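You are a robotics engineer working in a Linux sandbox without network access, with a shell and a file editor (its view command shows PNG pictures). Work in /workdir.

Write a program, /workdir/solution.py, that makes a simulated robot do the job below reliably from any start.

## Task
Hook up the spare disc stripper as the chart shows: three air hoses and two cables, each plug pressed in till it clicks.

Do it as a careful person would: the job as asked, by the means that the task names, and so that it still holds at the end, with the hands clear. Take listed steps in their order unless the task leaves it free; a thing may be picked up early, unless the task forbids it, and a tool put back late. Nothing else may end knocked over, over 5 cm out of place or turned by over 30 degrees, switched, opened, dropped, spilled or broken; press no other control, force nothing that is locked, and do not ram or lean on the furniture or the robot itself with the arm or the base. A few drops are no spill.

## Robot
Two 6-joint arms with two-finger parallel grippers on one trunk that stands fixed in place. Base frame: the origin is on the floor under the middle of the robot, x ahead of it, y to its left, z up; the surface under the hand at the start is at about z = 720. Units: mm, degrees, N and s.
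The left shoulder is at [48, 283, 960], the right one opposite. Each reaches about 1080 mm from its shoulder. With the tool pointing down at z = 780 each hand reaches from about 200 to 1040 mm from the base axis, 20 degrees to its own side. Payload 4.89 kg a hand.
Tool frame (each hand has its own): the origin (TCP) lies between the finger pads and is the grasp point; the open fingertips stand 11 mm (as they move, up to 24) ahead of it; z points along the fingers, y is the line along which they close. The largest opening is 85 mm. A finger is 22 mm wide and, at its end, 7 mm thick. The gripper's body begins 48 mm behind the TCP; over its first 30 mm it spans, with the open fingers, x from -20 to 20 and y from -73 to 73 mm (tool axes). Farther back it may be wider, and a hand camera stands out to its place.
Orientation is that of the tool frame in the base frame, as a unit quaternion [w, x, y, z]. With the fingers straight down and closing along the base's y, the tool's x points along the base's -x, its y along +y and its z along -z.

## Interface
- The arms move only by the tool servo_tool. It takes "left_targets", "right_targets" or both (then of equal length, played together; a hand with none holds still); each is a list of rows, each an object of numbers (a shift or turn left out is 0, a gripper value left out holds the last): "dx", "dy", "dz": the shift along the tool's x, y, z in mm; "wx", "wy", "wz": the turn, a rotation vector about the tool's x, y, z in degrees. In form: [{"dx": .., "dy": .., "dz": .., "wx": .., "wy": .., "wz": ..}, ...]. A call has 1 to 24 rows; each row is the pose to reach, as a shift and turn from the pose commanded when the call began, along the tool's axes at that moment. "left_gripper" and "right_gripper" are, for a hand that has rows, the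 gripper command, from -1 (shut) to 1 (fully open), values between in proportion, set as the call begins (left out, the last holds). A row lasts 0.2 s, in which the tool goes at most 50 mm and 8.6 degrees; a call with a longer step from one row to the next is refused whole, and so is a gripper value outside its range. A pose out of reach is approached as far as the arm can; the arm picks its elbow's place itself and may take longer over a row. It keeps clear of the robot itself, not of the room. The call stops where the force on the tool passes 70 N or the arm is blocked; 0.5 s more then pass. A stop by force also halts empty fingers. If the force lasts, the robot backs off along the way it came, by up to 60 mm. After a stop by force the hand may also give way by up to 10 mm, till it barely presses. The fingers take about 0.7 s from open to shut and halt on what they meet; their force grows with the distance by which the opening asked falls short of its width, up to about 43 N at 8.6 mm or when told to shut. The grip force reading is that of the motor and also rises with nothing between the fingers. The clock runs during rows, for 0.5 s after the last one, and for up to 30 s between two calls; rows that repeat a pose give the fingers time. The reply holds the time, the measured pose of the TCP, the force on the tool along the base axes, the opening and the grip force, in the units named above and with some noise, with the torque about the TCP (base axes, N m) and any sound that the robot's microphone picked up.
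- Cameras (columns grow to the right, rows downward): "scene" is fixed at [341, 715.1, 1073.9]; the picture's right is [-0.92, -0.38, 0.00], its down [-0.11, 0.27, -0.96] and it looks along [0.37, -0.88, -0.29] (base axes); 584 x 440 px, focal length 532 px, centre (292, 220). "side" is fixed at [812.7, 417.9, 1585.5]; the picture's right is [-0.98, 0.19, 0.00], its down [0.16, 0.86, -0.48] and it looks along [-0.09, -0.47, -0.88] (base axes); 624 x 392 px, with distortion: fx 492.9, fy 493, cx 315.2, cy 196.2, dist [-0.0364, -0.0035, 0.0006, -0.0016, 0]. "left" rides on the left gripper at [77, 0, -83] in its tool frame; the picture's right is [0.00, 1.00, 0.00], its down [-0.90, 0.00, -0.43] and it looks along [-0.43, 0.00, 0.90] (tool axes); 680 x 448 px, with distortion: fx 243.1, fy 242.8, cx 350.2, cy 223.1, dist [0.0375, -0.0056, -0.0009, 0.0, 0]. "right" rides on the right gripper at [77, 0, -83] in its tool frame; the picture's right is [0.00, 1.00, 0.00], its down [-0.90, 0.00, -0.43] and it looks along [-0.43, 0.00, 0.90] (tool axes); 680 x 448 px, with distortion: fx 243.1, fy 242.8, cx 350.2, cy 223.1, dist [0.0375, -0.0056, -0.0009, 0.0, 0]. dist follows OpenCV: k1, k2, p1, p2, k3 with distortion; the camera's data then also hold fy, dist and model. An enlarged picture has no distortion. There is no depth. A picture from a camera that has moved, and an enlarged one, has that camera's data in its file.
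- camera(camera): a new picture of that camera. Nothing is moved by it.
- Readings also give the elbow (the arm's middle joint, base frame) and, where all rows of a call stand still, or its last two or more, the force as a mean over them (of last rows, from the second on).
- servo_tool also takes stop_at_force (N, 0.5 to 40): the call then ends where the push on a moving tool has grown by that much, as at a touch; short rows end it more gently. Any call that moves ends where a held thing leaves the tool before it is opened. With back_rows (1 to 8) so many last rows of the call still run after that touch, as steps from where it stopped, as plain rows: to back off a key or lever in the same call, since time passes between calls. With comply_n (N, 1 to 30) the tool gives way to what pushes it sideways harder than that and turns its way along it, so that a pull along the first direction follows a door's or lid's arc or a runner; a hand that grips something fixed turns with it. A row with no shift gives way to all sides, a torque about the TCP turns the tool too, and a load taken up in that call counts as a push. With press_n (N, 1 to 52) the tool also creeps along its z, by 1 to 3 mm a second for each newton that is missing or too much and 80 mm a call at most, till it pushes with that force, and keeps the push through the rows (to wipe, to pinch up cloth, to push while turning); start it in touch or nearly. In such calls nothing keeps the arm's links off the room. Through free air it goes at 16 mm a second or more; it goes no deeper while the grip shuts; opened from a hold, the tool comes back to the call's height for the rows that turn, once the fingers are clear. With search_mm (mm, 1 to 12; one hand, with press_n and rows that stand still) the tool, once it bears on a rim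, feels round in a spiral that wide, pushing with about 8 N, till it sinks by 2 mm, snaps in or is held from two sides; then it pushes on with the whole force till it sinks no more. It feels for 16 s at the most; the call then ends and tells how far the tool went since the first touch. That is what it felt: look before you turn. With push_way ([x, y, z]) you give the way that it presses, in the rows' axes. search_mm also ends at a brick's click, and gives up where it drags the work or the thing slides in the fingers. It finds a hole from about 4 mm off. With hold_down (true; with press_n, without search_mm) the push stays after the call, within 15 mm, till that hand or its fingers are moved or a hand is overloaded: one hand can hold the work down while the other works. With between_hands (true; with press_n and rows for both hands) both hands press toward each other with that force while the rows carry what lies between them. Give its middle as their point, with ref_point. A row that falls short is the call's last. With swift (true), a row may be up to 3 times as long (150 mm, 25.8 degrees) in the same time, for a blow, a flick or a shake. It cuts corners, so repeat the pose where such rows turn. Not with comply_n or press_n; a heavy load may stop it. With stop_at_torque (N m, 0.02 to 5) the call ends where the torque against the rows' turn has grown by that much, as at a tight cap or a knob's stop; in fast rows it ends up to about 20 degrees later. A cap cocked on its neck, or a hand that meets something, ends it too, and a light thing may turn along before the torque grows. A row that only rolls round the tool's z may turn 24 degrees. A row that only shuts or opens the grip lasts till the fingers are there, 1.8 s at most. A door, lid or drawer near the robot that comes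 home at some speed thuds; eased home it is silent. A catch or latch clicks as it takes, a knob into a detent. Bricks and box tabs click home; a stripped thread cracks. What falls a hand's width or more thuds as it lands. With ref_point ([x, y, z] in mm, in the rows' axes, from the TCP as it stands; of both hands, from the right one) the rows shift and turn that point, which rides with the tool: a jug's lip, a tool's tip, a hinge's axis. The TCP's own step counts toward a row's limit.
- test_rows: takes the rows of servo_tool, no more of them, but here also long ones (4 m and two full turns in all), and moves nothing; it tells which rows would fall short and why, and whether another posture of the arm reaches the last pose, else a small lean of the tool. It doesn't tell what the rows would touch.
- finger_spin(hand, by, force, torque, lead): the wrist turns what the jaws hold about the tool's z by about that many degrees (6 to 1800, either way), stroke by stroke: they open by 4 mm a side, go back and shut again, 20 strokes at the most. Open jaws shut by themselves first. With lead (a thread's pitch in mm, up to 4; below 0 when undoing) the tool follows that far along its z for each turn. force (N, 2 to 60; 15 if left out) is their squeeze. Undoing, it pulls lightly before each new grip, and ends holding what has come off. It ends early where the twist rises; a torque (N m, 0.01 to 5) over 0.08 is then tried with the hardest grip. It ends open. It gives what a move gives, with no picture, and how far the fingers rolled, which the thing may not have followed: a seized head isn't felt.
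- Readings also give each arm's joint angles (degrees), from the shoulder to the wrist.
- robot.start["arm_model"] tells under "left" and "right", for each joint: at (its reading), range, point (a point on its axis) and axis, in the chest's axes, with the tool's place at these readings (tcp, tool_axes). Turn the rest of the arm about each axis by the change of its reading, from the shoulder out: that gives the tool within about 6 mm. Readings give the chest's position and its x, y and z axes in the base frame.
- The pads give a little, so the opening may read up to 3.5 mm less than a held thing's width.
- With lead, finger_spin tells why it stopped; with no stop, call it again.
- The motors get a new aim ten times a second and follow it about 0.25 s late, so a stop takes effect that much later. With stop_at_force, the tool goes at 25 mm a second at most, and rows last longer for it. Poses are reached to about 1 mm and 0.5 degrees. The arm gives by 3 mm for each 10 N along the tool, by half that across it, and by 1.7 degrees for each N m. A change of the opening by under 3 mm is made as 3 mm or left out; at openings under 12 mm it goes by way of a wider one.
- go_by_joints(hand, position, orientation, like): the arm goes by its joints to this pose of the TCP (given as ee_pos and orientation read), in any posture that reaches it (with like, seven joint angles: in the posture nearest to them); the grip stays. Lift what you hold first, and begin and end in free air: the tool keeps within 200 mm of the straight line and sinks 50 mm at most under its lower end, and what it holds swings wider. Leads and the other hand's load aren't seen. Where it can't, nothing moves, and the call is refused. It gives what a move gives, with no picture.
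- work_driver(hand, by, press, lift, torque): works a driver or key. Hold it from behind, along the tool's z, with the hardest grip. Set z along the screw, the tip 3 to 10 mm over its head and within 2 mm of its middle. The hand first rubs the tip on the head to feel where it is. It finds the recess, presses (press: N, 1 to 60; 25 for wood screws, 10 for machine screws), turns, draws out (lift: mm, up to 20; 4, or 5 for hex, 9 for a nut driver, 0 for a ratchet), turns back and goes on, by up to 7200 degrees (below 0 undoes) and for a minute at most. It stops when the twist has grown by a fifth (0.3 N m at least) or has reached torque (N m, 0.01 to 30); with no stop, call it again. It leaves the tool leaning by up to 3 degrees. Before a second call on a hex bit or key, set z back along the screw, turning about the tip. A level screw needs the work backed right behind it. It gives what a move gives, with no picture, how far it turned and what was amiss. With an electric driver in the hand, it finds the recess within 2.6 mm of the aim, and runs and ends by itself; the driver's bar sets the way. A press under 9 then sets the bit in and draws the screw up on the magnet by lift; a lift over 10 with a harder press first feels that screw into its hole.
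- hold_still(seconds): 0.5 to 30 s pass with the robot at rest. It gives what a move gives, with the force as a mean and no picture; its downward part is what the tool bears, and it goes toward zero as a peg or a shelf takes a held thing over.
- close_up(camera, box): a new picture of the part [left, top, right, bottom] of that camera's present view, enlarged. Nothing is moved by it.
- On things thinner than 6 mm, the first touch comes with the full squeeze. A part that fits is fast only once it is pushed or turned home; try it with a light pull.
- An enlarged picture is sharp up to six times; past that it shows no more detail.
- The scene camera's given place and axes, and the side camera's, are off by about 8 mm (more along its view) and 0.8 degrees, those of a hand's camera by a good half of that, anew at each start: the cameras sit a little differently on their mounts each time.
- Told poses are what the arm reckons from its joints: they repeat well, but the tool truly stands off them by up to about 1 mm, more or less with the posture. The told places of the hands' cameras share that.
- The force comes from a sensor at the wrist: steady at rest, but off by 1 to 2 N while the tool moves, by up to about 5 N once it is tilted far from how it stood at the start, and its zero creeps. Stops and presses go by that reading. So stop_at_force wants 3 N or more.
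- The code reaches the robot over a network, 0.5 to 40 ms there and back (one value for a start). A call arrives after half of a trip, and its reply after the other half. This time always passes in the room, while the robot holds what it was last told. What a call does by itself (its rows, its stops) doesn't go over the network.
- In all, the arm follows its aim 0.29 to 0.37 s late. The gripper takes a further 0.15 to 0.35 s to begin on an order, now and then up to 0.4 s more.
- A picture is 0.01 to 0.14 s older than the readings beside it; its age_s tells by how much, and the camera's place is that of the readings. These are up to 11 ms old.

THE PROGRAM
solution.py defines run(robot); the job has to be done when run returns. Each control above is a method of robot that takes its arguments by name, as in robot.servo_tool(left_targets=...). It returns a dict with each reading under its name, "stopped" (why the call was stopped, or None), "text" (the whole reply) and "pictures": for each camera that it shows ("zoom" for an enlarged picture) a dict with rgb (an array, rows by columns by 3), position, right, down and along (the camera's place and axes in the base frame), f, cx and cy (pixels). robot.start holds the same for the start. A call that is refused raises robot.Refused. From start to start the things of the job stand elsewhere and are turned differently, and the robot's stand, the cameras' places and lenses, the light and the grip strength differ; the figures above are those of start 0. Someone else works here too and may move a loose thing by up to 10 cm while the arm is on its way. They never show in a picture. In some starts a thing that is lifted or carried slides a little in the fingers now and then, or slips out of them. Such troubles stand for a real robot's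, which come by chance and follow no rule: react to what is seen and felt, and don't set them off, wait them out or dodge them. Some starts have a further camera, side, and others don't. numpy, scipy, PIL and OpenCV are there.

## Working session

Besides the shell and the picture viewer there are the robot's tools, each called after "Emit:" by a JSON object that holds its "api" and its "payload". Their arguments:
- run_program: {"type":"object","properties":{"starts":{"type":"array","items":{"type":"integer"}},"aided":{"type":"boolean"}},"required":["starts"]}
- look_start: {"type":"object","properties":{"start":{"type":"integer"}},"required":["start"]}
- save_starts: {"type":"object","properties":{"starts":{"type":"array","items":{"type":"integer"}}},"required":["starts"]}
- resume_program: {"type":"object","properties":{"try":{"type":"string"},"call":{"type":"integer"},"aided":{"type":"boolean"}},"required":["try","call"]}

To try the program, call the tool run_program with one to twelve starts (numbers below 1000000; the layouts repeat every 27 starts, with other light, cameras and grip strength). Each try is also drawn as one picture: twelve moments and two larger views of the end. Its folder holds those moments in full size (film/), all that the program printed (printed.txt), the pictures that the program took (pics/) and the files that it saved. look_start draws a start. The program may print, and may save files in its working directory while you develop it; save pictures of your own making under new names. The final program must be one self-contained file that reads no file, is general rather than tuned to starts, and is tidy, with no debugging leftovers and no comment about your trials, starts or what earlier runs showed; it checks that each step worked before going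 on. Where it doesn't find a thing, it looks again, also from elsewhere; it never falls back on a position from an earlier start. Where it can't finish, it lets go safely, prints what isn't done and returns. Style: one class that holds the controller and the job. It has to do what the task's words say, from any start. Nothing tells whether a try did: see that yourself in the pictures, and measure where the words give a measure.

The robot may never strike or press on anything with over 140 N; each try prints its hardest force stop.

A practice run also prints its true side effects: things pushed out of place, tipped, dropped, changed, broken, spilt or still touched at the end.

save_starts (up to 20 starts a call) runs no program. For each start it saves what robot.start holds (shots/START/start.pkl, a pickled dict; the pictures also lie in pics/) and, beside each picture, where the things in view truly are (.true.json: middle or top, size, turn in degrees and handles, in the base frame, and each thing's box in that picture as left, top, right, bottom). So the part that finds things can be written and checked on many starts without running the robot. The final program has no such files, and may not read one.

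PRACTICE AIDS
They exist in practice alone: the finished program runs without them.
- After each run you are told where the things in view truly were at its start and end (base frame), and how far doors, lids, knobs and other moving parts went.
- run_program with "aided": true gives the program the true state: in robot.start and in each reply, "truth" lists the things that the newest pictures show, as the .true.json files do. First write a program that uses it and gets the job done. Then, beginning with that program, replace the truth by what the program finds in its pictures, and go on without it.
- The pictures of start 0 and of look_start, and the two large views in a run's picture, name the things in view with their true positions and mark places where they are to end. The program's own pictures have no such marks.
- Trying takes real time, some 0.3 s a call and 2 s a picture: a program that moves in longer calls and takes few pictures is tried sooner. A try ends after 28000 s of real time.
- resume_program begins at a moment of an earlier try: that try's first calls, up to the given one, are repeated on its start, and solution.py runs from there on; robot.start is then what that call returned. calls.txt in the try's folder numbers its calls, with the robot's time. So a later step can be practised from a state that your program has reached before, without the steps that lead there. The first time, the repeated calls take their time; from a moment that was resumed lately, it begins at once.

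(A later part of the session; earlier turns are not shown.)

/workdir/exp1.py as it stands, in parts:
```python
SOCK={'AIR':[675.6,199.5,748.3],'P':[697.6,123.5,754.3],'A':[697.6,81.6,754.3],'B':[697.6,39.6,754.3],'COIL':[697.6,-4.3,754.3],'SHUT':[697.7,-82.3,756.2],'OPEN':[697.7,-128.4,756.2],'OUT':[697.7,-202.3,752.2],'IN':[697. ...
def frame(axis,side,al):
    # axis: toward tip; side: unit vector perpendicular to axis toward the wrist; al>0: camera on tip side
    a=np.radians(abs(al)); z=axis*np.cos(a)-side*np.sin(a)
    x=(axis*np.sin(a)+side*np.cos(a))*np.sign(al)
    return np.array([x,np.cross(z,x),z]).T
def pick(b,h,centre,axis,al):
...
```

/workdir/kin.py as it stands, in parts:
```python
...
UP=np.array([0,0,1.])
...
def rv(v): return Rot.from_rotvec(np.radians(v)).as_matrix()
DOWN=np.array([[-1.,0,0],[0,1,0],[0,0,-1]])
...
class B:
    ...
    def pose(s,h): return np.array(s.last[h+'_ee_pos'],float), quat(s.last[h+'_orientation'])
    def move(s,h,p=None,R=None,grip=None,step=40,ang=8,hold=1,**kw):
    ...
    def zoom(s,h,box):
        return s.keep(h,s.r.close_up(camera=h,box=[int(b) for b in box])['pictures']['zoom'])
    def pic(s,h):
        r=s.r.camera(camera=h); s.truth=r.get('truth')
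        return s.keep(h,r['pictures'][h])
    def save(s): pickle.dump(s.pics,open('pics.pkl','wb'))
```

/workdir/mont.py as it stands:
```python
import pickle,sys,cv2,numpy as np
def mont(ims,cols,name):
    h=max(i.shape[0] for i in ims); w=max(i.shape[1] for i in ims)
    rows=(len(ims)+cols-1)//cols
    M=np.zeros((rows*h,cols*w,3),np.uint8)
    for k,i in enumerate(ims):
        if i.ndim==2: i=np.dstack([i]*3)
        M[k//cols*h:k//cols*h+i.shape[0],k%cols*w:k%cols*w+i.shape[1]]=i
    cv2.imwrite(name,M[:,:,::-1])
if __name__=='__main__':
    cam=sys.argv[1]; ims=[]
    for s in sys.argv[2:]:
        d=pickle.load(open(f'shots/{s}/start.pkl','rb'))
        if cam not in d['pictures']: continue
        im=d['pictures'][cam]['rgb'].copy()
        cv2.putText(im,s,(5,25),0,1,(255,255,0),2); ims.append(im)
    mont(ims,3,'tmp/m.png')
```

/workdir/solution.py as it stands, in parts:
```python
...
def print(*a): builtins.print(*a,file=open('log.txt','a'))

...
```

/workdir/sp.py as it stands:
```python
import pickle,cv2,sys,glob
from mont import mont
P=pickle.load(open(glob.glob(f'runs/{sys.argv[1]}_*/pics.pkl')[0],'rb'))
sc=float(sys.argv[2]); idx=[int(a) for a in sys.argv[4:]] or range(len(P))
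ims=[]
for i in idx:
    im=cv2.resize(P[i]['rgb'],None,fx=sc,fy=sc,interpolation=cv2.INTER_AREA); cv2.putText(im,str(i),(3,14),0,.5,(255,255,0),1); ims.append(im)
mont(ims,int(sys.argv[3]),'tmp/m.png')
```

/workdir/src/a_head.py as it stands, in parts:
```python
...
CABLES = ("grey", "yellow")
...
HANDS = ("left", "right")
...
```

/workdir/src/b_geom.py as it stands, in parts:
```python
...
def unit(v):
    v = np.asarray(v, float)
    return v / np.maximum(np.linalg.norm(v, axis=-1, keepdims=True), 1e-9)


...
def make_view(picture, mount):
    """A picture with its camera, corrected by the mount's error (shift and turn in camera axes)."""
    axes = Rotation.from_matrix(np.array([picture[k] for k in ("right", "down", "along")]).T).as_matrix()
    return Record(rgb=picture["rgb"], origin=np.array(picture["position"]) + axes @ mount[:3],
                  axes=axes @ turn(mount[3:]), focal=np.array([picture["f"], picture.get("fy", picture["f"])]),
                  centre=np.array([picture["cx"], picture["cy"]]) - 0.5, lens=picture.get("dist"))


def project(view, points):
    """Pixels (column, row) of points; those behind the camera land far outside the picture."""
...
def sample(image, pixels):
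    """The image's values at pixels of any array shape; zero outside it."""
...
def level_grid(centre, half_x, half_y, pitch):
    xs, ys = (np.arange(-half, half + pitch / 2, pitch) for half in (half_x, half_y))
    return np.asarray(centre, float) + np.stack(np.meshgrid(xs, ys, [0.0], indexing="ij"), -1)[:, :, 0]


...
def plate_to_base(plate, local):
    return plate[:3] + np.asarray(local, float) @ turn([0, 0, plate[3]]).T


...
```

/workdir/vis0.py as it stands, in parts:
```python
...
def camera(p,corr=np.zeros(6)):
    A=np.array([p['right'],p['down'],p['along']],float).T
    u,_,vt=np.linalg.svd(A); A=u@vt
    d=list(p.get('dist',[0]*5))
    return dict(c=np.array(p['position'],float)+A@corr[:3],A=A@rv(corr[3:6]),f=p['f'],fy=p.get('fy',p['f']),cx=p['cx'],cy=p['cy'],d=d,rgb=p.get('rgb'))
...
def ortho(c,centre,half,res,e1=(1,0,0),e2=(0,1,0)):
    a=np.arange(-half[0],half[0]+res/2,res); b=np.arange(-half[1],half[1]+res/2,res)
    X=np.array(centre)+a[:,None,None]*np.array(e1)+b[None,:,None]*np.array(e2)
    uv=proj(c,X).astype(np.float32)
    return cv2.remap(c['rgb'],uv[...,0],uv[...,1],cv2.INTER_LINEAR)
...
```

View /workdir/tmp/m.png

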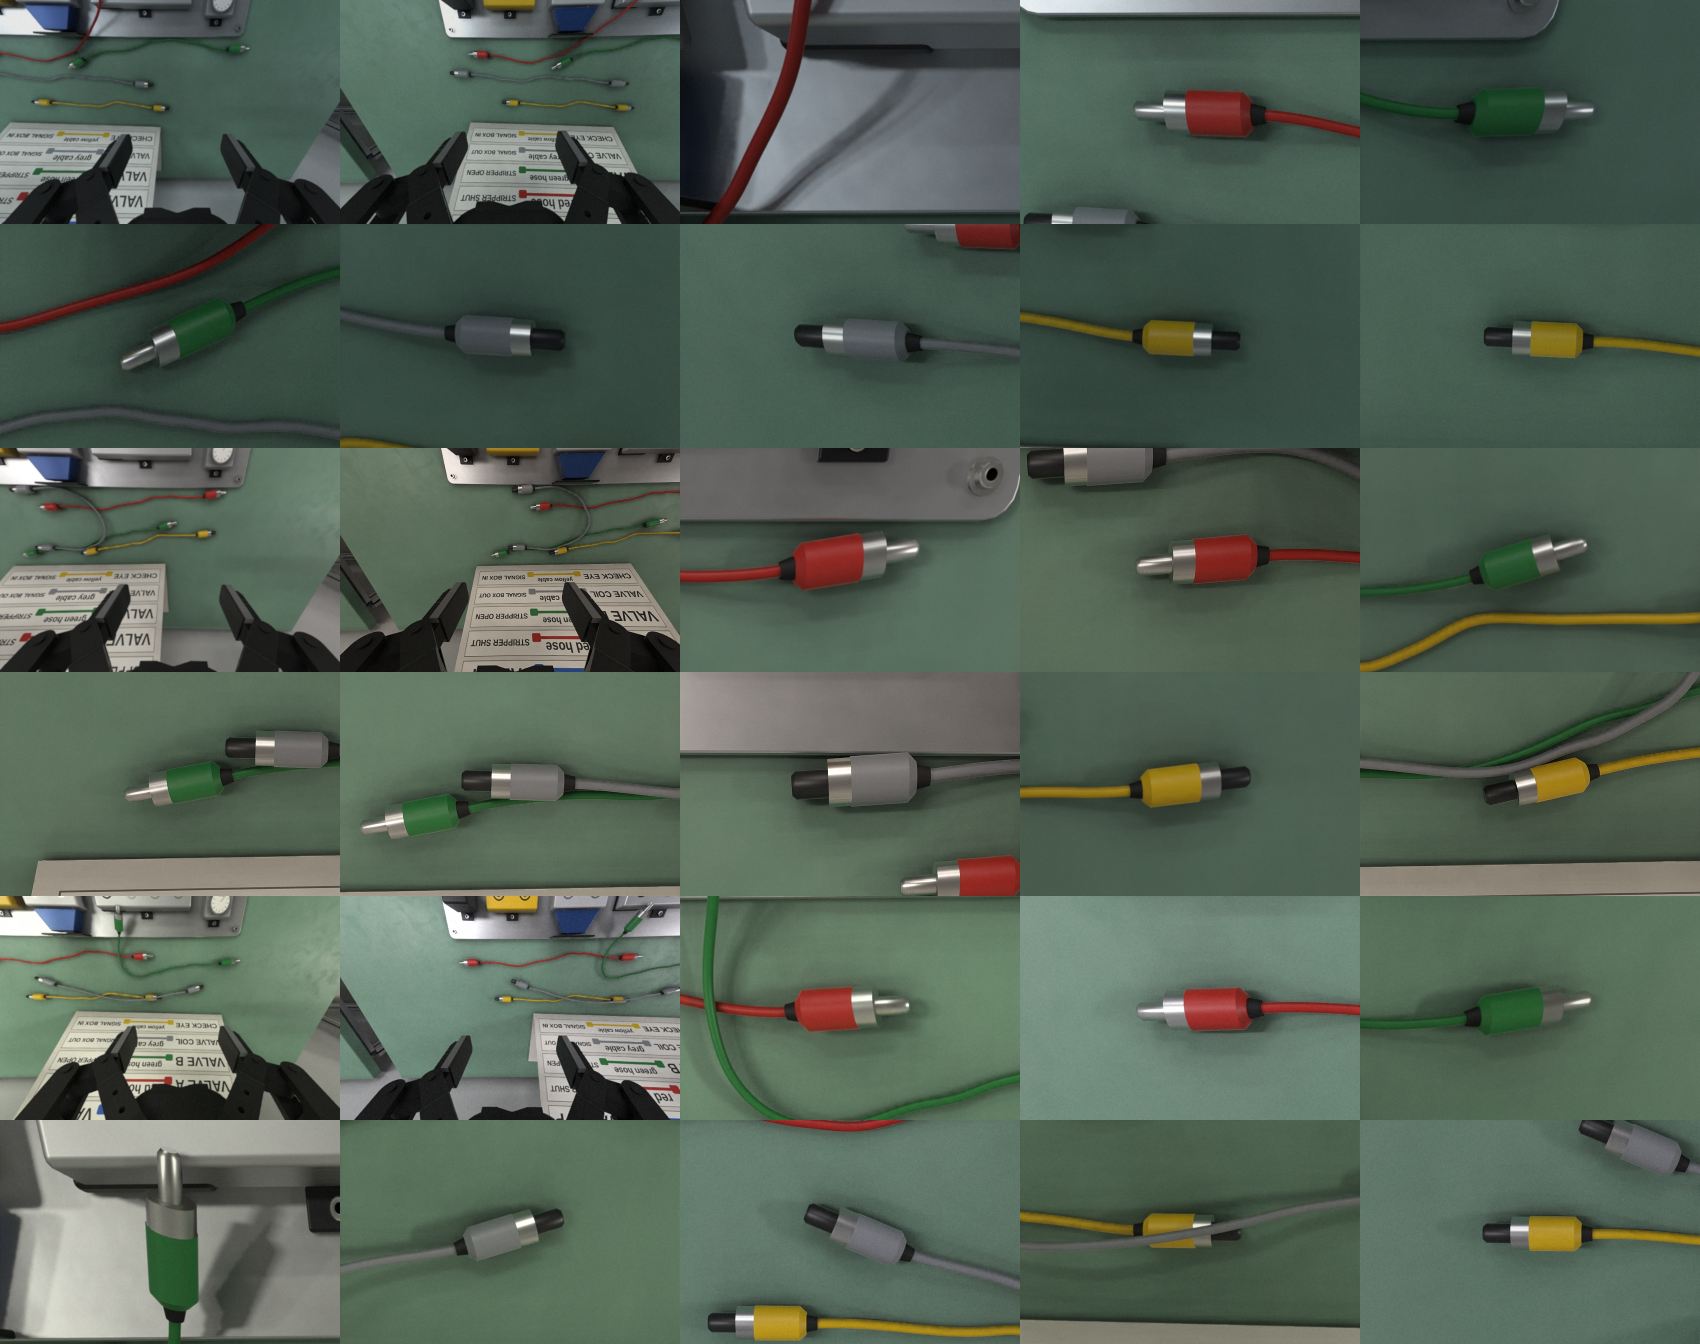

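Emit:
{"api": "run_program", "payload": {"starts": [0,2,9,12,14,19,20], "aided": true}}

```text
start 0: the program ran to its end; ended at 20 s after 30 calls; force stops 0; side effects: none; picture: runs/008_start0/film.png
truly, at the start (base frame, mm): blue hose middle [590.0, 83.0, 723.0]; blue hose plug middle [598.0, 253.0, 728.0], turned -3.0 degrees; blue hose plug middle [580.0, -87.0, 728.0], turned 177.0 degrees; red hose middle [821.0, -77.0, 723.0]; red hose plug middle [800.0, 107.0, 728.0], turned 5.0 degrees; red hose plug middle [839.0, -260.0, 728.0], turned -175.0 degrees; green hose middle [881.0, 7.0, 727.0]; green hose plug middle [896.0, 172.0, 728.0], turned 164.0 degrees; green hose plug middle [968.0, -23.0, 728.0], turned 137.0 degrees; grey cable middle [827.0, -146.0, 728.0]; grey cable plug middle [880.0, 42.0, 728.0], turned 163.0 degrees; grey cable plug middle [800.0, -339.0, 728.0], turned -6.0 degrees; yellow cable middle [927.0, -6.0, 723.0]; yellow cable plug middle [944.0, 148.0, 728.0], turned 176.0 degrees; yellow cable plug middle [909.0, -160.0, 728.0], turned -166.0 degrees
truly, at the end (base frame, mm): blue hose middle [590.0, 83.0, 723.0]; blue hose plug middle [598.0, 253.0, 728.0], turned -3.0 degrees; blue hose plug middle [580.0, -87.0, 728.0], turned 177.0 degrees; red hose middle [821.0, -77.0, 723.0]; red hose plug middle [800.0, 107.0, 728.0], turned 5.0 degrees; red hose plug middle [839.0, -260.0, 728.0], turned -175.0 degrees; green hose middle [881.0, 7.0, 727.0]; green hose plug middle [896.0, 172.0, 728.0], turned 164.0 degrees; green hose plug middle [968.0, -23.0, 728.0], turned 137.0 degrees; grey cable middle [827.0, -146.0, 728.0]; grey cable plug middle [880.0, 42.0, 728.0], turned 163.0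 degrees; grey cable plug middle [800.0, -339.0, 728.0], turned -6.0 degrees; yellow cable middle [927.0, -6.0, 723.0]; yellow cable plug middle [944.0, 148.0, 728.0], turned 176.0 degrees; yellow cable plug middle [909.0, -160.0, 728.0], turned -166.0 degrees; hook-up chart middle [1081.0, -34.0, 853.0], turned -89.0 degrees

start 2: the program ran to its end; ended at 21 s after 30 calls; force stops 0; side effects: none; picture: runs/008_start2/film.png
truly, at the start (base frame, mm): blue hose middle [583.0, 13.0, 723.0]; blue hose plug middle [584.0, 183.0, 728.0], turned -1.0 degrees; blue hose plug middle [582.0, -157.0, 728.0], turned 180.0 degrees; red hose middle [790.0, -70.0, 723.0]; red hose plug middle [773.0, 113.0, 728.0], turned 1.0 degrees; red hose plug middle [806.0, -252.0, 728.0], turned -179.0 degrees; green hose middle [818.0, 74.0, 723.0]; green hose plug middle [821.0, 246.0, 728.0], turned 159.0 degrees; green hose plug middle [851.0, -103.0, 728.0], turned 3.0 degrees; grey cable middle [798.0, 71.0, 728.0]; grey cable plug middle [874.0, 249.0, 728.0], turned 150.0 degrees; grey cable plug middle [773.0, -121.0, 728.0], turned -2.0 degrees; yellow cable middle [959.0, 84.0, 723.0]; yellow cable plug middle [957.0, 239.0, 728.0], turned -177.0 degrees; yellow cable plug middle [961.0, -71.0, 728.0], turned -8.0 degrees
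truly, at the end (base frame, mm): blue hose middle [583.0, 13.0, 723.0]; blue hose plug middle [584.0, 183.0, 728.0], turned -1.0 degrees; blue hose plug middle [582.0, -157.0, 728.0], turned 180.0 degrees; red hose middle [790.0, -70.0, 723.0]; red hose plug middle [773.0, 113.0, 728.0], turned 1.0 degrees; red hose plug middle [806.0, -252.0, 728.0], turned -179.0 degrees; green hose middle [818.0, 74.0, 723.0]; green hose plug middle [821.0, 246.0, 728.0], turned 159.0 degrees; green hose plug middle [851.0, -103.0, 728.0], turned 3.0 degrees; grey cable middle [798.0, 71.0, 728.0]; grey cable plug middle [874.0, 249.0, 728.0], turned 150.0 degrees; grey cable plug middle [773.0, -121.0, 728.0], turned -2.0 degrees; yellow cable middle [959.0, 84.0, 723.0]; yellow cable plug middle [957.0, 239.0, 728.0], turned -177.0 degrees; yellow cable plug middle [961.0, -71.0, 728.0], turned -8.0 degrees; hook-up chart middle [1097.0, 16.0, 853.0], turned -87.0 degrees

start 9: the program ran to its end; ended at 20 s after 30 calls; force stops 0; side effects: none; picture: runs/008_start9/film.png
truly, at the start (base frame, mm): blue hose middle [592.0, 68.0, 723.0]; blue hose plug middle [602.0, 238.0, 728.0], turned -4.0 degrees; blue hose plug middle [581.0, -102.0, 728.0], turned 177.0 degrees; red hose middle [791.0, 99.0, 723.0]; red hose plug middle [783.0, 284.0, 728.0], turned -177.0 degrees; red hose plug middle [799.0, -86.0, 728.0], turned -23.0 degrees; green hose middle [826.0, 194.0, 723.0]; green hose plug middle [869.0, 374.0, 728.0], turned 167.0 degrees; green hose plug middle [785.0, 14.0, 728.0], turned -24.0 degrees; grey cable middle [917.0, 30.0, 726.0]; grey cable plug middle [991.0, 209.0, 728.0], turned 155.0 degrees; grey cable plug middle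 [881.0, -161.0, 728.0], turned -8.0 degrees; yellow cable middle [923.0, 135.0, 724.0]; yellow cable plug middle [902.0, 288.0, 728.0], turned -173.0 degrees; yellow cable plug middle [961.0, -15.0, 728.0], turned 15.0 degrees
truly, at the end (base frame, mm): blue hose middle [592.0, 68.0, 723.0]; blue hose plug middle [602.0, 238.0, 728.0], turned -4.0 degrees; blue hose plug middle [581.0, -102.0, 728.0], turned 177.0 degrees; red hose middle [791.0, 99.0, 723.0]; red hose plug middle [783.0, 284.0, 728.0], turned -177.0 degrees; red hose plug middle [799.0, -86.0, 728.0], turned -23.0 degrees; green hose middle [826.0, 194.0, 723.0]; green hose plug middle [869.0, 374.0, 728.0], turned 167.0 degrees; green hose plug middle [785.0, 14.0, 728.0], turned -24.0 degrees; grey cable middle [917.0, 30.0, 726.0]; grey cable plug middle [991.0, 209.0, 728.0], turned 155.0 degrees; grey cable plug middle [881.0, -161.0, 728.0], turned -8.0 degrees; yellow cable middle [923.0, 135.0, 724.0]; yellow cable plug middle [902.0, 288.0, 728.0], turned -173.0 degrees; yellow cable plug middle [961.0, -15.0, 728.0], turned 15.0 degrees; hook-up chart middle [1114.0, 30.0, 853.0], turned -90.0 degrees

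start 12: the program ran to its end; ended at 20 s after 30 calls; force stops 0; side effects: none; picture: runs/008_start12/film.png
truly, at the start (base frame, mm): blue hose middle [593.0, 116.0, 723.0]; blue hose plug middle [586.0, 286.0, 728.0], turned 2.0 degrees; blue hose plug middle [596.0, -54.0, 728.0], turned -180.0 degrees; red hose middle [745.0, -3.0, 726.0]; red hose plug middle [609.0, 12.0, 733.0], turned 116.0 degrees; red hose plug middle [782.0, -156.0, 728.0], turned -178.0 degrees; green hose middle [795.0, 134.0, 723.0]; green hose plug middle [800.0, 319.0, 728.0], turned -179.0 degrees; green hose plug middle [781.0, -50.0, 728.0], turned -13.0 degrees; grey cable middle [910.0, 11.0, 723.0]; grey cable plug middle [863.0, 201.0, 728.0], turned -165.0 degrees; grey cable plug middle [956.0, -178.0, 728.0], turned -161.0 degrees; yellow cable middle [951.0, 161.0, 723.0]; yellow cable plug middle [949.0, 316.0, 728.0], turned -177.0 degrees; yellow cable plug middle [953.0, 6.0, 728.0], turned -8.0 degrees
truly, at the end (base frame, mm): blue hose middle [593.0, 116.0, 723.0]; blue hose plug middle [586.0, 286.0, 728.0], turned 2.0 degrees; blue hose plug middle [596.0, -54.0, 728.0], turned -180.0 degrees; red hose middle [745.0, -3.0, 726.0]; red hose plug middle [609.0, 12.0, 733.0], turned 116.0 degrees; red hose plug middle [782.0, -156.0, 728.0], turned -178.0 degrees; green hose middle [795.0, 134.0, 723.0]; green hose plug middle [800.0, 319.0, 728.0], turned -179.0 degrees; green hose plug middle [781.0, -50.0, 728.0], turned -13.0 degrees; grey cable middle [910.0, 11.0, 723.0]; grey cable plug middle [863.0, 201.0, 728.0], turned -165.0 degrees; grey cable plug middle [956.0, -178.0, 728.0], turned -161.0 degrees; yellow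 cable middle [951.0, 161.0, 723.0]; yellow cable plug middle [949.0, 316.0, 728.0], turned -177.0 degrees; yellow cable plug middle [953.0, 6.0, 728.0], turned -8.0 degrees; hook-up chart middle [1101.0, 56.0, 853.0], turned -93.0 degrees

start 14: the program ran to its end; ended at 20 s after 30 calls; force stops 0; side effects: none; picture: runs/008_start14/film.png
truly, at the start (base frame, mm): blue hose middle [584.0, 38.0, 723.0]; blue hose plug middle [578.0, 208.0, 728.0], turned 2.0 degrees; blue hose plug middle [591.0, -132.0, 728.0], turned -178.0 degrees; red hose middle [781.0, 8.0, 723.0]; red hose plug middle [780.0, 194.0, 728.0], turned -178.0 degrees; red hose plug middle [779.0, -177.0, 728.0], turned 0.0 degrees; green hose middle [876.0, 23.0, 723.0]; green hose plug middle [847.0, 202.0, 728.0], turned -176.0 degrees; green hose plug middle [961.0, -140.0, 728.0], turned 37.0 degrees; grey cable middle [857.0, -43.0, 726.0]; grey cable plug middle [884.0, 150.0, 728.0], turned 175.0 degrees; grey cable plug middle [839.0, -238.0, 728.0], turned -4.0 degrees; yellow cable middle [916.0, 105.0, 723.0]; yellow cable plug middle [902.0, 259.0, 728.0], turned -172.0 degrees; yellow cable plug middle [931.0, -50.0, 728.0], turned -8.0 degrees
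truly, at the end (base frame, mm): blue hose middle [584.0, 38.0, 723.0]; blue hose plug middle [578.0, 208.0, 728.0], turned 2.0 degrees; blue hose plug middle [591.0, -132.0, 728.0], turned -178.0 degrees; red hose middle [781.0, 8.0, 723.0]; red hose plug middle [780.0, 194.0, 728.0], turned -178.0 degrees; red hose plug middle [779.0, -177.0, 728.0], turned 0.0 degrees; green hose middle [876.0, 23.0, 723.0]; green hose plug middle [847.0, 202.0, 728.0], turned -176.0 degrees; green hose plug middle [961.0, -140.0, 728.0], turned 37.0 degrees; grey cable middle [857.0, -43.0, 726.0]; grey cable plug middle [884.0, 150.0, 728.0], turned 175.0 degrees; grey cable plug middle [839.0, -238.0, 728.0], turned -4.0 degrees; yellow cable middle [916.0, 105.0, 723.0]; yellow cable plug middle [902.0, 259.0, 728.0], turned -172.0 degrees; yellow cable plug middle [931.0, -50.0, 728.0], turned -8.0 degrees; hook-up chart middle [1071.0, -62.0, 853.0], turned -89.0 degrees

start 19: the program ran to its end; ended at 20 s after 30 calls; force stops 0; side effects: none; picture: runs/008_start19/film.png
truly, at the start (base frame, mm): blue hose middle [571.0, -17.0, 723.0]; blue hose plug middle [553.0, 152.0, 728.0], turned 6.0 degrees; blue hose plug middle [588.0, -186.0, 728.0], turned -174.0 degrees; red hose middle [798.0, -41.0, 723.0]; red hose plug middle [798.0, 145.0, 728.0], turned -1.0 degrees; red hose plug middle [794.0, -225.0, 728.0], turned 177.0 degrees; green hose middle [878.0, 64.0, 723.0]; green hose plug middle [894.0, 247.0, 728.0], turned 177.0 degrees; green hose plug middle [860.0, -119.0, 728.0], turned -1.0 degrees; grey cable middle [852.0, -115.0, 723.0]; grey cable plug middle [858.0, 80.0, 728.0], turned -8.0 degrees; grey cable plug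 middle [843.0, -309.0, 728.0], turned 178.0 degrees; yellow cable middle [893.0, -64.0, 728.0]; yellow cable plug middle [930.0, 85.0, 728.0], turned 176.0 degrees; yellow cable plug middle [809.0, -188.0, 733.0], turned -53.0 degrees
truly, at the end (base frame, mm): blue hose middle [571.0, -17.0, 723.0]; blue hose plug middle [553.0, 152.0, 728.0], turned 6.0 degrees; blue hose plug middle [588.0, -186.0, 728.0], turned -174.0 degrees; red hose middle [798.0, -41.0, 723.0]; red hose plug middle [798.0, 145.0, 728.0], turned -1.0 degrees; red hose plug middle [794.0, -225.0, 728.0], turned 177.0 degrees; green hose middle [878.0, 64.0, 723.0]; green hose plug middle [894.0, 247.0, 728.0], turned 177.0 degrees; green hose plug middle [860.0, -119.0, 728.0], turned -1.0 degrees; grey cable middle [852.0, -115.0, 723.0]; grey cable plug middle [858.0, 80.0, 728.0], turned -8.0 degrees; grey cable plug middle [843.0, -309.0, 728.0], turned 178.0 degrees; yellow cable middle [893.0, -64.0, 728.0]; yellow cable plug middle [930.0, 85.0, 728.0], turned 176.0 degrees; yellow cable plug middle [809.0, -188.0, 733.0], turned -53.0 degrees; hook-up chart middle [1054.0, 84.0, 853.0], turned -90.0 degrees

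start 20: the program ran to its end; ended at 22 s after 30 calls; force stops 0; side effects: none; picture: runs/008_start20/film.png
truly, at the start (base frame, mm): blue hose middle [575.0, -106.0, 723.0]; blue hose plug middle [589.0, 64.0, 728.0], turned -5.0 degrees; blue hose plug middle [561.0, -275.0, 728.0], turned 175.0 degrees; red hose middle [813.0, -168.0, 723.0]; red hose plug middle [813.0, 17.0, 728.0], turned -180.0 degrees; red hose plug middle [813.0, -353.0, 728.0], turned -1.0 degrees; green hose middle [782.0, 34.0, 723.0]; green hose plug middle [787.0, 219.0, 728.0], turned 179.0 degrees; green hose plug middle [777.0, -150.0, 728.0], turned 179.0 degrees; grey cable middle [938.0, -162.0, 723.0]; grey cable plug middle [966.0, 26.0, 728.0], turned -21.0 degrees; grey cable plug middle [960.0, -355.0, 728.0], turned -166.0 degrees; yellow cable middle [873.0, -39.0, 723.0]; yellow cable plug middle [880.0, 116.0, 728.0], turned 180.0 degrees; yellow cable plug middle [865.0, -194.0, 728.0], turned -178.0 degrees
truly, at the end (base frame, mm): blue hose middle [575.0, -106.0, 723.0]; blue hose plug middle [589.0, 64.0, 728.0], turned -5.0 degrees; blue hose plug middle [561.0, -275.0, 728.0], turned 175.0 degrees; red hose middle [813.0, -168.0, 723.0]; red hose plug middle [813.0, 17.0, 728.0], turned -180.0 degrees; red hose plug middle [813.0, -353.0, 728.0], turned -1.0 degrees; green hose middle [782.0, 34.0, 723.0]; green hose plug middle [787.0, 219.0, 728.0], turned 179.0 degrees; green hose plug middle [777.0, -150.0, 728.0], turned 179.0 degrees; grey cable middle [938.0, -162.0, 723.0]; grey cable plug middle [966.0, 26.0, 728.0], turned -21.0 degrees; grey cable plug middle [960.0, -355.0, 728.0], turned -166.0 degrees; yellow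 cable middle [873.0, -39.0, 723.0]; yellow cable plug middle [880.0, 116.0, 728.0], turned 180.0 degrees; yellow cable plug middle [865.0, -194.0, 728.0], turned -178.0 degrees; hook-up chart middle [1100.0, -70.0, 853.0], turned -85.0 degrees
```

```bash
cd /workdir; cat > data.py <<'E'
import pickle,glob,numpy as np
def load():
    for f in sorted(glob.glob('runs/00[78]_*/data.pkl')):
        d=pickle.load(open(f,'rb')); d['name']=f.split('/')[1][4:]
        T=d['truth']
        for t in T:
            if 'plug' in t['name']:
                c=np.array(t['centre']); y=np.radians(t['yaw']); ax=np.array([-np.sin(y),np.cos(y),0])
                k=np.array([u for u in T if u['name']==t['name'][:-5]][0]['corners']); e=k[np.argmin(np.linalg.norm(k-c,axis=1))]
                if np.linalg.norm(c-e)<28:
                    a2=(c-e)/np.linalg.norm(c-e)
                    ax=a2 if abs(a2@ax)<.995 else ax
                if ax@(c-e)<0: ax=-ax
                t['axis']=ax; t['c']=c; t['col']=t['name'].split()[0]
        yield d
E
cat src/a_head.py src/b_geom.py > lib.py; cat > t2.py <<'E'
from lib import *
from data import load
from mont import mont
ims=[]; rows={}
for d in load():
    for h in HANDS:
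        ps=[p for p in d['pics'] if p['hand']==h]
        v=make_view(ps[0],d['mounts'][h])
        g=plate_to_base(d['plate'],level_grid([-68,-50,4],8,250,4)); w=np.median(sample(v.rgb,project(v,g)).reshape(-1,3).astype(float)/sample(v.rgb,project(v,g)).reshape(-1,3).mean(1,keepdims=True).clip(1),0)
        rows.setdefault('white',[]).append(np.log(w[[0,2]]/w[1]).tolist()+[0])
        for p in (ps[0],ps[5]):
            v=make_view(p,d['mounts'][h])
            def add(k,c):
                c=c/w; rows.setdefault(k,[]).append(np.log((c[[0,2]]+4)/(c[1]+4)).tolist()+[c.max()])
            for t in d['truth']:
                if 'c' in t:
                    uv=project(v,t['c']-9*t['axis'])
                    if 10<uv[0]<670 and 10<uv[1]<245: add(t['col'],sample(cv2.blur(v.rgb,(3,3)),uv).astype(float))
            for y in range(-400,400,50):
                uv=project(v,plate_to_base(d['plate'],[-165,y,0] if p is ps[0] else [235,y,0]))
                if 10<uv[0]<670 and 10<uv[1]<245: add('table',sample(cv2.medianBlur(v.rgb,5),uv).astype(float))
    for p in d['pics'][12:]:
        t=d['truth'][p['tag']]; v=make_view(p,d['mounts'][p['hand']])
        if abs(unit(v.origin-t['c'])@t['axis'])<.04 and len(ims)<4 and t['col'] in (('red','green') if len(ims)<2 else CABLES):
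            s=unit(np.cross(t['axis'],v.origin-t['c']))
            a=np.arange(-36,28,.08); b=np.arange(-11,11,.08)
            im=sample(v.rgb,project(v,t['c']+a[None,:,None]*t['axis']+b[:,None,None]*s)).copy()
            for x in range(-36,28,2):
                if x%4==0: cv2.putText(im,str(x),(int((x+36)/.08)-10,10),0,.35,(255,0,255),1)
                for y in range(-10,11,2): cv2.circle(im,(int((x+36)/.08),int((y+11)/.08)),1,(255,0,255),-1)
            ims.append(im)
mont(ims,2,'tmp/m.png')
for k,r in rows.items(): print(k,len(r),*[np.round(np.percentile(np.array(r)[:,i],[2,10,50,90,98]),2) for i in range(3)])
E
python3 t2.py
```

```text
white 20 [-0.07 -0.06 -0.    0.03  0.05] [-0.05 -0.04  0.    0.04  0.04] [0. 0. 0. 0. 0.]
blue 30 [-0.6  -0.55 -0.5  -0.34 -0.3 ] [0.5  0.52 0.61 0.64 0.65] [ 92.96 121.43 143.86 171.19 189.43]
red 40 [0.65 0.84 0.96 1.15 1.19] [-0.15 -0.11 -0.07 -0.05 -0.03] [ 98.3  119.08 145.18 181.91 209.78]
table 488 [-0.25 -0.24 -0.22 -0.19 -0.06] [-0.35 -0.17 -0.15 -0.13 -0.11] [ 68.39  81.51 108.86 142.07 163.31]
green 36 [-0.8  -0.76 -0.68 -0.46 -0.28] [-0.62 -0.6  -0.52 -0.39 -0.28] [ 20.06  70.19  91.36 118.73 133.21]
grey 38 [-0.03 -0.03 -0.02 -0.01 -0.  ] [-0.01 -0.    0.01  0.02  0.03] [ 67.29  89.17 114.01 148.77 158.24]
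yellow 36 [0.13 0.16 0.18 0.19 0.2 ] [-1.42 -1.38 -1.16 -0.88 -0.67] [122.57 139.   166.16 218.25 234.15]
```

View /workdir/tmp/m.png

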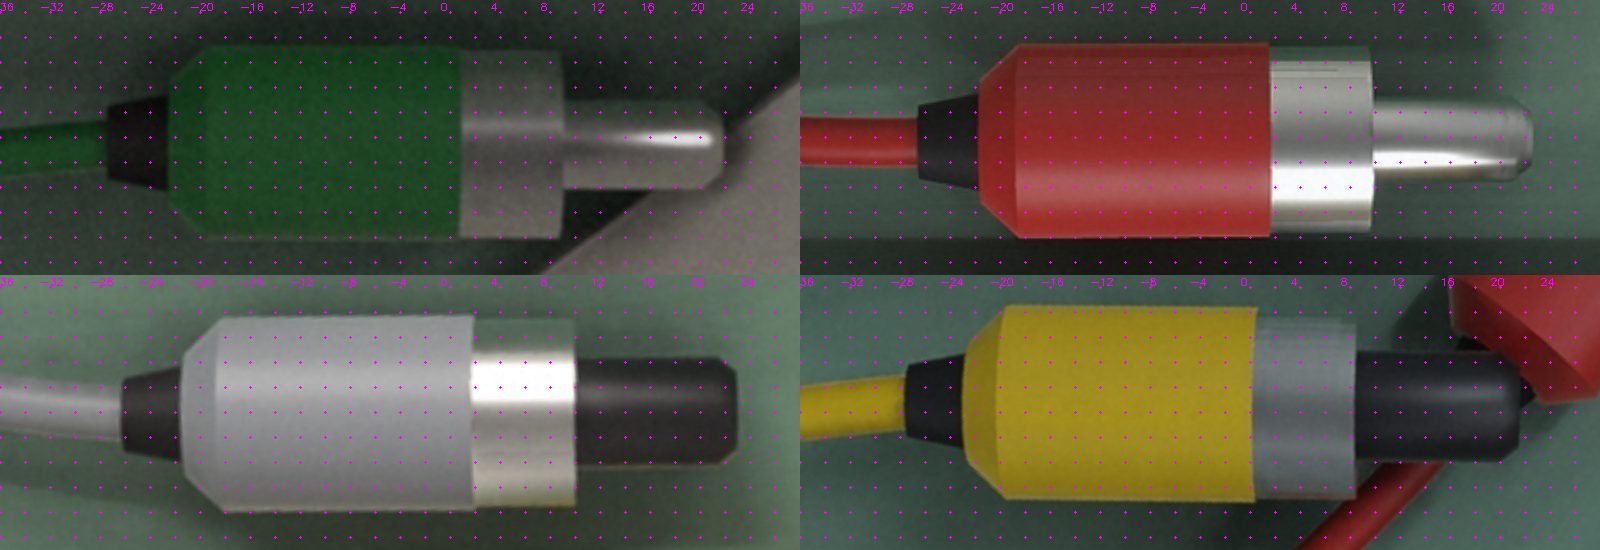

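```bash
cd /workdir; (cat kin.py; echo "
import builtins
def print(*a): builtins.print(*a,file=open('log.txt','a'))
"; cat exp1.py) > solution.py; cat >> solution.py <<'E'
def tr(b,col):
    for t in b.truth:
        if col in t['name']: print({k:t[k] for k in t if k in('centre','corners','yaw','tilt')})
def run(robot):
  b=B(robot)
  try:
    sc=robot.start['pictures']['scene']; 
    p=np.array([520,250,950.]); d=p+[0,0,50]-sc['position']; u=sc['cx']+sc['f']*(d@sc['right'])/(d@sc['along']); v=sc['cy']+sc['f']*(d@sc['down'])/(d@sc['along'])
    y=unit(d); x=unit(np.cross(y,-UP)); R=np.array([-x,-y,np.cross(x,y)]).T
    for RR in (R,R@rv([0,0,90])):
        b.move('left',p,RR,grip=26); q=b.zoom('scene',[u-150,v-113,u+150,v+113]); q['tool']=b.pose('left')
    b.move('left',[500,480,1000],DOWN)
    h='right'
    tip=pick(b,h,[800,-339,728],unit([-2.5,-26,0]),45)
    p,R=b.pose(h)
    b.move(h,[800,-300,950],R)
    R2=frame(-UP,np.array([-1.,0,0]),45)
    b.move(h,[820,-200,1120],R2)
    for i in range(4):
        b.pic('scene'); tr(b,'grey'); b.move(h,hold=0)
    b.move(h,[840,-100,1100],R2,step=20); b.pic('scene'); tr(b,'grey')
    b.move(h,[830,-105,1040],R2,step=20); b.pic('scene'); tr(b,'grey')
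    s=np.array(SOCK['OUT']); p=s-R2@tip
    b.move(h,p+[0,0,90],R2,step=25); b.pic('scene'); tr(b,'grey')
    b.move(h,p+[3.5,0,4],R2,step=25); b.zoom(h,[350-76,260-50,350+76,260+50])
    b.move(h,p+[3.5,0,-8],R2,step=2,stop_at_force=5)
    r=b.move(h,None,R2,press_n=28,search_mm=5,push_way=list(map(float,R2.T@-UP))); print(r['text'],list(r))
    b.zoom(h,[350-76,260-50,350+76,260+50]); b.pic('scene'); tr(b,'grey')
    for f in (6,10,15,20,30):
        b.move(h,b.pose(h)[0]+[0,0,8],R2,step=1,stop_at_force=f)
    b.pic('scene'); tr(b,'grey')
  finally:
    b.save()
E
```

```text
(no output)
```

Emit:
{"api": "run_program", "payload": {"starts": [0], "aided": true}}

```text
start 0: the program ran to its end; ended at 50 s after 41 calls; force stops 0; side effects: sr grey b is still touched; picture: runs/009_start0/film.png
truly, at the start (base frame, mm): blue hose middle [590.0, 83.0, 723.0]; blue hose plug middle [598.0, 253.0, 728.0], turned -3.0 degrees; blue hose plug middle [580.0, -87.0, 728.0], turned 177.0 degrees; red hose middle [821.0, -77.0, 723.0]; red hose plug middle [800.0, 107.0, 728.0], turned 5.0 degrees; red hose plug middle [839.0, -260.0, 728.0], turned -175.0 degrees; green hose middle [881.0, 7.0, 727.0]; green hose plug middle [896.0, 172.0, 728.0], turned 164.0 degrees; green hose plug middle [968.0, -23.0, 728.0], turned 137.0 degrees; grey cable middle [827.0, -146.0, 728.0]; grey cable plug middle [880.0, 42.0, 728.0], turned 163.0 degrees; grey cable plug middle [800.0, -339.0, 728.0], turned -6.0 degrees; yellow cable middle [927.0, -6.0, 723.0]; yellow cable plug middle [944.0, 148.0, 728.0], turned 176.0 degrees; yellow cable plug middle [909.0, -160.0, 728.0], turned -166.0 degrees
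truly, at the end (base frame, mm): blue hose middle [590.0, 83.0, 723.0]; blue hose plug middle [598.0, 253.0, 728.0], turned -3.0 degrees; blue hose plug middle [580.0, -87.0, 728.0], turned 177.0 degrees; red hose middle [818.0, -77.0, 723.0]; red hose plug middle [789.0, 108.0, 728.0], turned 11.0 degrees; red hose plug middle [841.0, -261.0, 728.0], turned 9.0 degrees; green hose middle [877.0, 32.0, 726.0]; green hose plug middle [797.0, 199.0, 728.0], turned -151.0 degrees; green hose plug middle [959.0, -131.0, 728.0], turned 33.0 degrees; grey cable middle [804.0, -133.0, 767.0]; grey cable plug middle [876.0, 21.0, 728.0], turned -175.0 degrees; grey cable plug middle [698.0, -202.0, 787.0], turned -105.0 degrees; yellow cable middle [927.0, -6.0, 723.0]; yellow cable plug middle [944.0, 148.0, 728.0], turned 176.0 degrees; yellow cable plug middle [909.0, -160.0, 728.0], turned -166.0 degrees; hook-up chart middle [1081.0, -34.0, 853.0], turned -89.0 degrees
```

```bash
cd /workdir; tail -n +6 runs/009*/log.txt | grep -v '^left_\|^chest' | sed 's/the force on the tool changed.*got [0-9]/ASKED/' | cut -c1-260; cat > t3.py <<'E'
from vis0 import *
from mont import mont
P=pickle.load(open('runs/009_start0/pics.pkl','rb'))
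ims=[]
for k in (0,1):
    p,R=P[k]['tool']; res=.3
    im=ortho(camera(P[k]),p-R[:,2]*55,(95,110),res,R[:,2],R[:,k]); im=(255*(im/255.)**.55).astype(np.uint8)
    for z in range(-140,40,20):
        r=int((z+150)/res); cv2.putText(im,str(z),(0,r+4),0,.35,(255,0,255),1)
        for y in range(-100,110,20): cv2.circle(im,(int((y+110)/res),r),1,(255,0,255),-1); cv2.putText(im,str(y),(int((y+110)/res)-10,10),0,.35,(255,0,255),1)
    ims.append(im)
mont(ims,2,'tmp/m1.png')
E
python3 t3.py; python3 sp.py 009 .6 4 5 9 10 11 12 13 14 15
```

```text
move right [ 801.7 -320.9  866.2] -> [800.9, -320.4, 866.0] F [0.3, -1.0, -1.2] op 34.5 0.0 None 10.3 2.12 []
move right [ 801.7 -320.9  771.2] -> [802.4, -321.0, 771.5] F [1.0, -1.3, -0.5] op 34.5 0.2 None 11.7 1.04 []
move right [ 801.7 -320.9  746.2] -> [801.5, -320.5, 746.1] F [1.0, -1.3, 0.2] op 34.5 0.0 None 13.7 1.25 []
move right [ 801.5 -320.5  746.1] -> [801.5, -320.5, 746.0] F [1.1, -1.2, 0.0] op 15.2 42.9 None 15.9 1.81 []
gt [-6.00797988  0.         19.47397809]
move right [ 801.7 -320.9  806.2] -> [801.5, -321.3, 806.3] F [0.6, -1.4, -1.5] op 15.2 42.6 None 17.6 3.15 []
move right [ 800 -300  950] -> [800.2, -300.7, 950.0] F [0.6, -1.5, -0.4] op 15.2 42.3 None 19.2 3.38 []
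move right [ 820 -200 1120] -> [820.1, -200.6, 1121.0] F [-1.3, -0.6, -1.4] op 15.2 42.6 None 23.0 7.84 []
{'centre': [877.0, -203.0, 1017.0], 'corners': [[874.0, -232.0, 854.0], [889.0, -196.0, 1020.0], [871.0, -188.0, 1135.0], [840.0, -201.0, 1129.0]]}
{'centre': [871.0, -236.0, 829.0], 'yaw': 146.0, 'tilt': 11}
{'centre': [839.0, -201.0, 1103.0], 'yaw': -105.0, 'tilt': 4}
move right [ 820.1 -200.6 1121. ] -> [820.1, -200.5, 1120.7] F [-1.7, -0.1, -1.5] op 15.2 42.1 None 23.8 1.55 []
{'centre': [885.0, -154.0, 1021.0], 'corners': [[840.0, -201.0, 1129.0], [902.0, -120.0, 859.0], [902.0, -120.0, 859.0], [840.0, -201.0, 1129.0]]}
{'centre': [901.0, -114.0, 834.0], 'yaw': 168.0, 'tilt': 13}
{'centre': [839.0, -201.0, 1103.0], 'yaw': -105.0, 'tilt': 4}
move right [ 820.1 -200.5 1120.7] -> [820.1, -200.5, 1120.7] F [-1.5, -0.3, -1.1] op 15.2 43.0 None 24.6 1.9 []
{'centre': [887.0, -201.0, 1015.0], 'corners': [[905.0, -224.0, 851.0], [899.0, -197.0, 992.0], [844.0, -199.0, 1144.0], [840.0, -201.0, 1129.0]]}
{'centre': [905.0, -226.0, 825.0], 'yaw': 146.0, 'tilt': 5}
{'centre': [839.0, -201.0, 1103.0], 'yaw': -105.0, 'tilt': 4}
move right [ 820.1 -200.5 1120.7] -> [820.1, -200.5, 1120.7] F [-1.3, -0.3, -1.3] op 15.2 42.4 None 25.4 1.64 []
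{'centre': [866.0, -166.0, 1014.0], 'corners': [[840.0, -201.0, 1129.0], [873.0, -156.0, 997.0], [858.0, -146.0, 849.0], [840.0, -201.0, 1129.0]]}
{'centre': [855.0, -143.0, 824.0], 'yaw': 167.0, 'tilt': 12}
{'centre': [839.0, -201.0, 1103.0], 'yaw': -105.0, 'tilt': 4}
move right [ 820.1 -200.5 1120.7] -> [820.1, -200.5, 1120.7] F [-1.3, -0.3, -1.1] op 15.2 42.8 None 26.2 1.3 []
move right [ 840 -100 1100] -> [839.6, -100.1, 1099.5] F [-1.1, -0.8, -1.6] op 15.2 42.9 None 28.1 3.47 []
{'centre': [887.0, -83.0, 990.0], 'corners': [[860.0, -101.0, 1108.0], [894.0, -84.0, 1030.0], [895.0, -76.0, 971.0], [860.0, -101.0, 1108.0]]}
{'centre': [881.0, -85.0, 797.0], 'yaw': 159.0, 'tilt': 7}
{'centre': [858.0, -100.0, 1082.0], 'yaw': -105.0, 'tilt': 4}
move right [ 830 -105 1040] -> [830.3, -105.5, 1040.3] F [-1.3, -0.6, -1.0] op 15.2 42.9 None 29.7 2.96 []
{'centre': [883.0, -76.0, 934.0], 'corners': [[850.0, -106.0, 1049.0], [892.0, -65.0, 917.0], [885.0, -61.0, 826.0], [850.0, -106.0, 1049.0]]}
{'centre': [886.0, -63.0, 742.0], 'yaw': 165.0, 'tilt': 3}
{'centre': [849.0, -106.0, 1023.0], 'yaw': -105.0, 'tilt': 4}
move right [ 679.7 -202.3  882.7] -> [679.1, -202.5, 883.6] F [-1.3, -0.5, -0.9] op 15.2 42.6 None 32.5 5.32 []
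{'centre': [783.0, -124.0, 814.0], 'corners': [[700.0, -203.0, 891.0], [863.0, -12.0, 728.0], [863.0, -12.0, 728.0], [700.0, -203.0, 891.0]]}
{'centre': [869.0, 13.0, 728.0], 'yaw': 166.0, 'tilt': 90}
{'centre': [698.0, -203.0, 865.0], 'yaw': -105.0, 'tilt': 6}
move right [ 683.2 -202.3  796.7] -> [682.9, -201.9, 796.2] F [-1.3, -0.5, -0.9] op 15.2 43.0 None 34.1 3.51 []
move right [ 683.2 -202.3  784.7] -> [682.8, -202.3, 790.6] F [-0.9, -0.3, -0.8] op 15.2 42.7 stopped in row 5 (right hand): ASKED5.7 2.31 ["stopped in row 5 (right hand): the force on the tool changed by as much as was asked; the commanded pose now lies on th
move right [ 682.8 -202.3  790.6] -> [678.8, -201.9, 777.9] F [-3.8, -1.2, -1.1] op 15.2 42.5 stopped in row 2 (right hand): it sank and bears again, or is held from two sides; the commanded pose is now the measured one 40.0 6.26 ['the right tool went since th
t: 40.0
right_ee_pos: [678.8, -201.9, 777.9]
right_orientation: [0.456, 0.001, 0.89, -0.003]
right_wrist_force: [-3.8, -1.2, -1.1]
right_mean force: [-4.29, -0.88, 16.19]
right_moment: [0.13, -0.18, 0.21]
right_opening: 15.2
right_finger_force: 42.5
right_joint angles: [11.2, 51.4, 0.0, 119.0, 224.1, 99.5, 6.5]
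right_elbow: [384.8, -349.1, 1225.0]
right joints allow a turn about the tool's z of: [160.0, -180.0]
the right tool went since the first touch: [-3.9, 0.4, -12.7]
stopped in row 2 (right hand): it sank and bears again, or is held from two sides; the commanded pose is now the measured one ['stopped', 'text', 't', 'left_ee_pos', 'left_orientation', 'left_wrist_force', 'left_mean force', 'left_moment', 'left_opening', 'lef
{'centre': [808.0, -135.0, 754.0], 'corners': [[700.0, -202.0, 790.0], [879.0, -5.0, 728.0], [879.0, -5.0, 728.0], [700.0, -202.0, 790.0]]}
{'centre': [876.0, 21.0, 728.0], 'yaw': -175.0, 'tilt': 90}
{'centre': [699.0, -202.0, 764.0], 'yaw': -105.0, 'tilt': 3}
move right [ 678.8 -201.9  785.9] -> [679.0, -202.1, 778.7] F [-4.6, -0.9, -1.7] op 15.2 42.6 stopped in row 4 (right hand): ASKED1.4 1.39 ["stopped in row 4 (right hand): the force on the tool changed by as much as was asked; the commanded pose now lies on th
move right [ 679.  -202.1  786.7] -> [679.7, -202.2, 780.9] F [-2.9, -0.8, -2.6] op 14.7 42.7 stopped in row 7 (right hand): ASKED3.3 1.99 ["stopped in row 7 (right hand): the force on the tool changed by as much as was asked; the commanded pose now lies on th
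move right [ 679.7 -202.2  788.9] -> [680.2, -201.9, 790.1] F [0.8, -1.6, 1.2] op 15.2 42.7 None 45.7 2.64 []
move right [ 680.2 -201.9  798.1] -> [679.7, -202.1, 796.9] F [-0.8, -0.8, -1.6] op 15.2 42.9 None 48.0 3.14 []
move right [ 679.7 -202.1  804.9] -> [679.7, -201.9, 804.6] F [-0.5, -1.3, -1.7] op 15.2 42.7 None 50.4 2.6 []
{'centre': [804.0, -133.0, 767.0], 'corners': [[699.0, -202.0, 813.0], [879.0, -5.0, 728.0], [879.0, -5.0, 728.0], [699.0, -202.0, 813.0]]}
{'centre': [876.0, 21.0, 728.0], 'yaw': -175.0, 'tilt': 90}
{'centre': [698.0, -202.0, 787.0], 'yaw': -105.0, 'tilt': 2}
```

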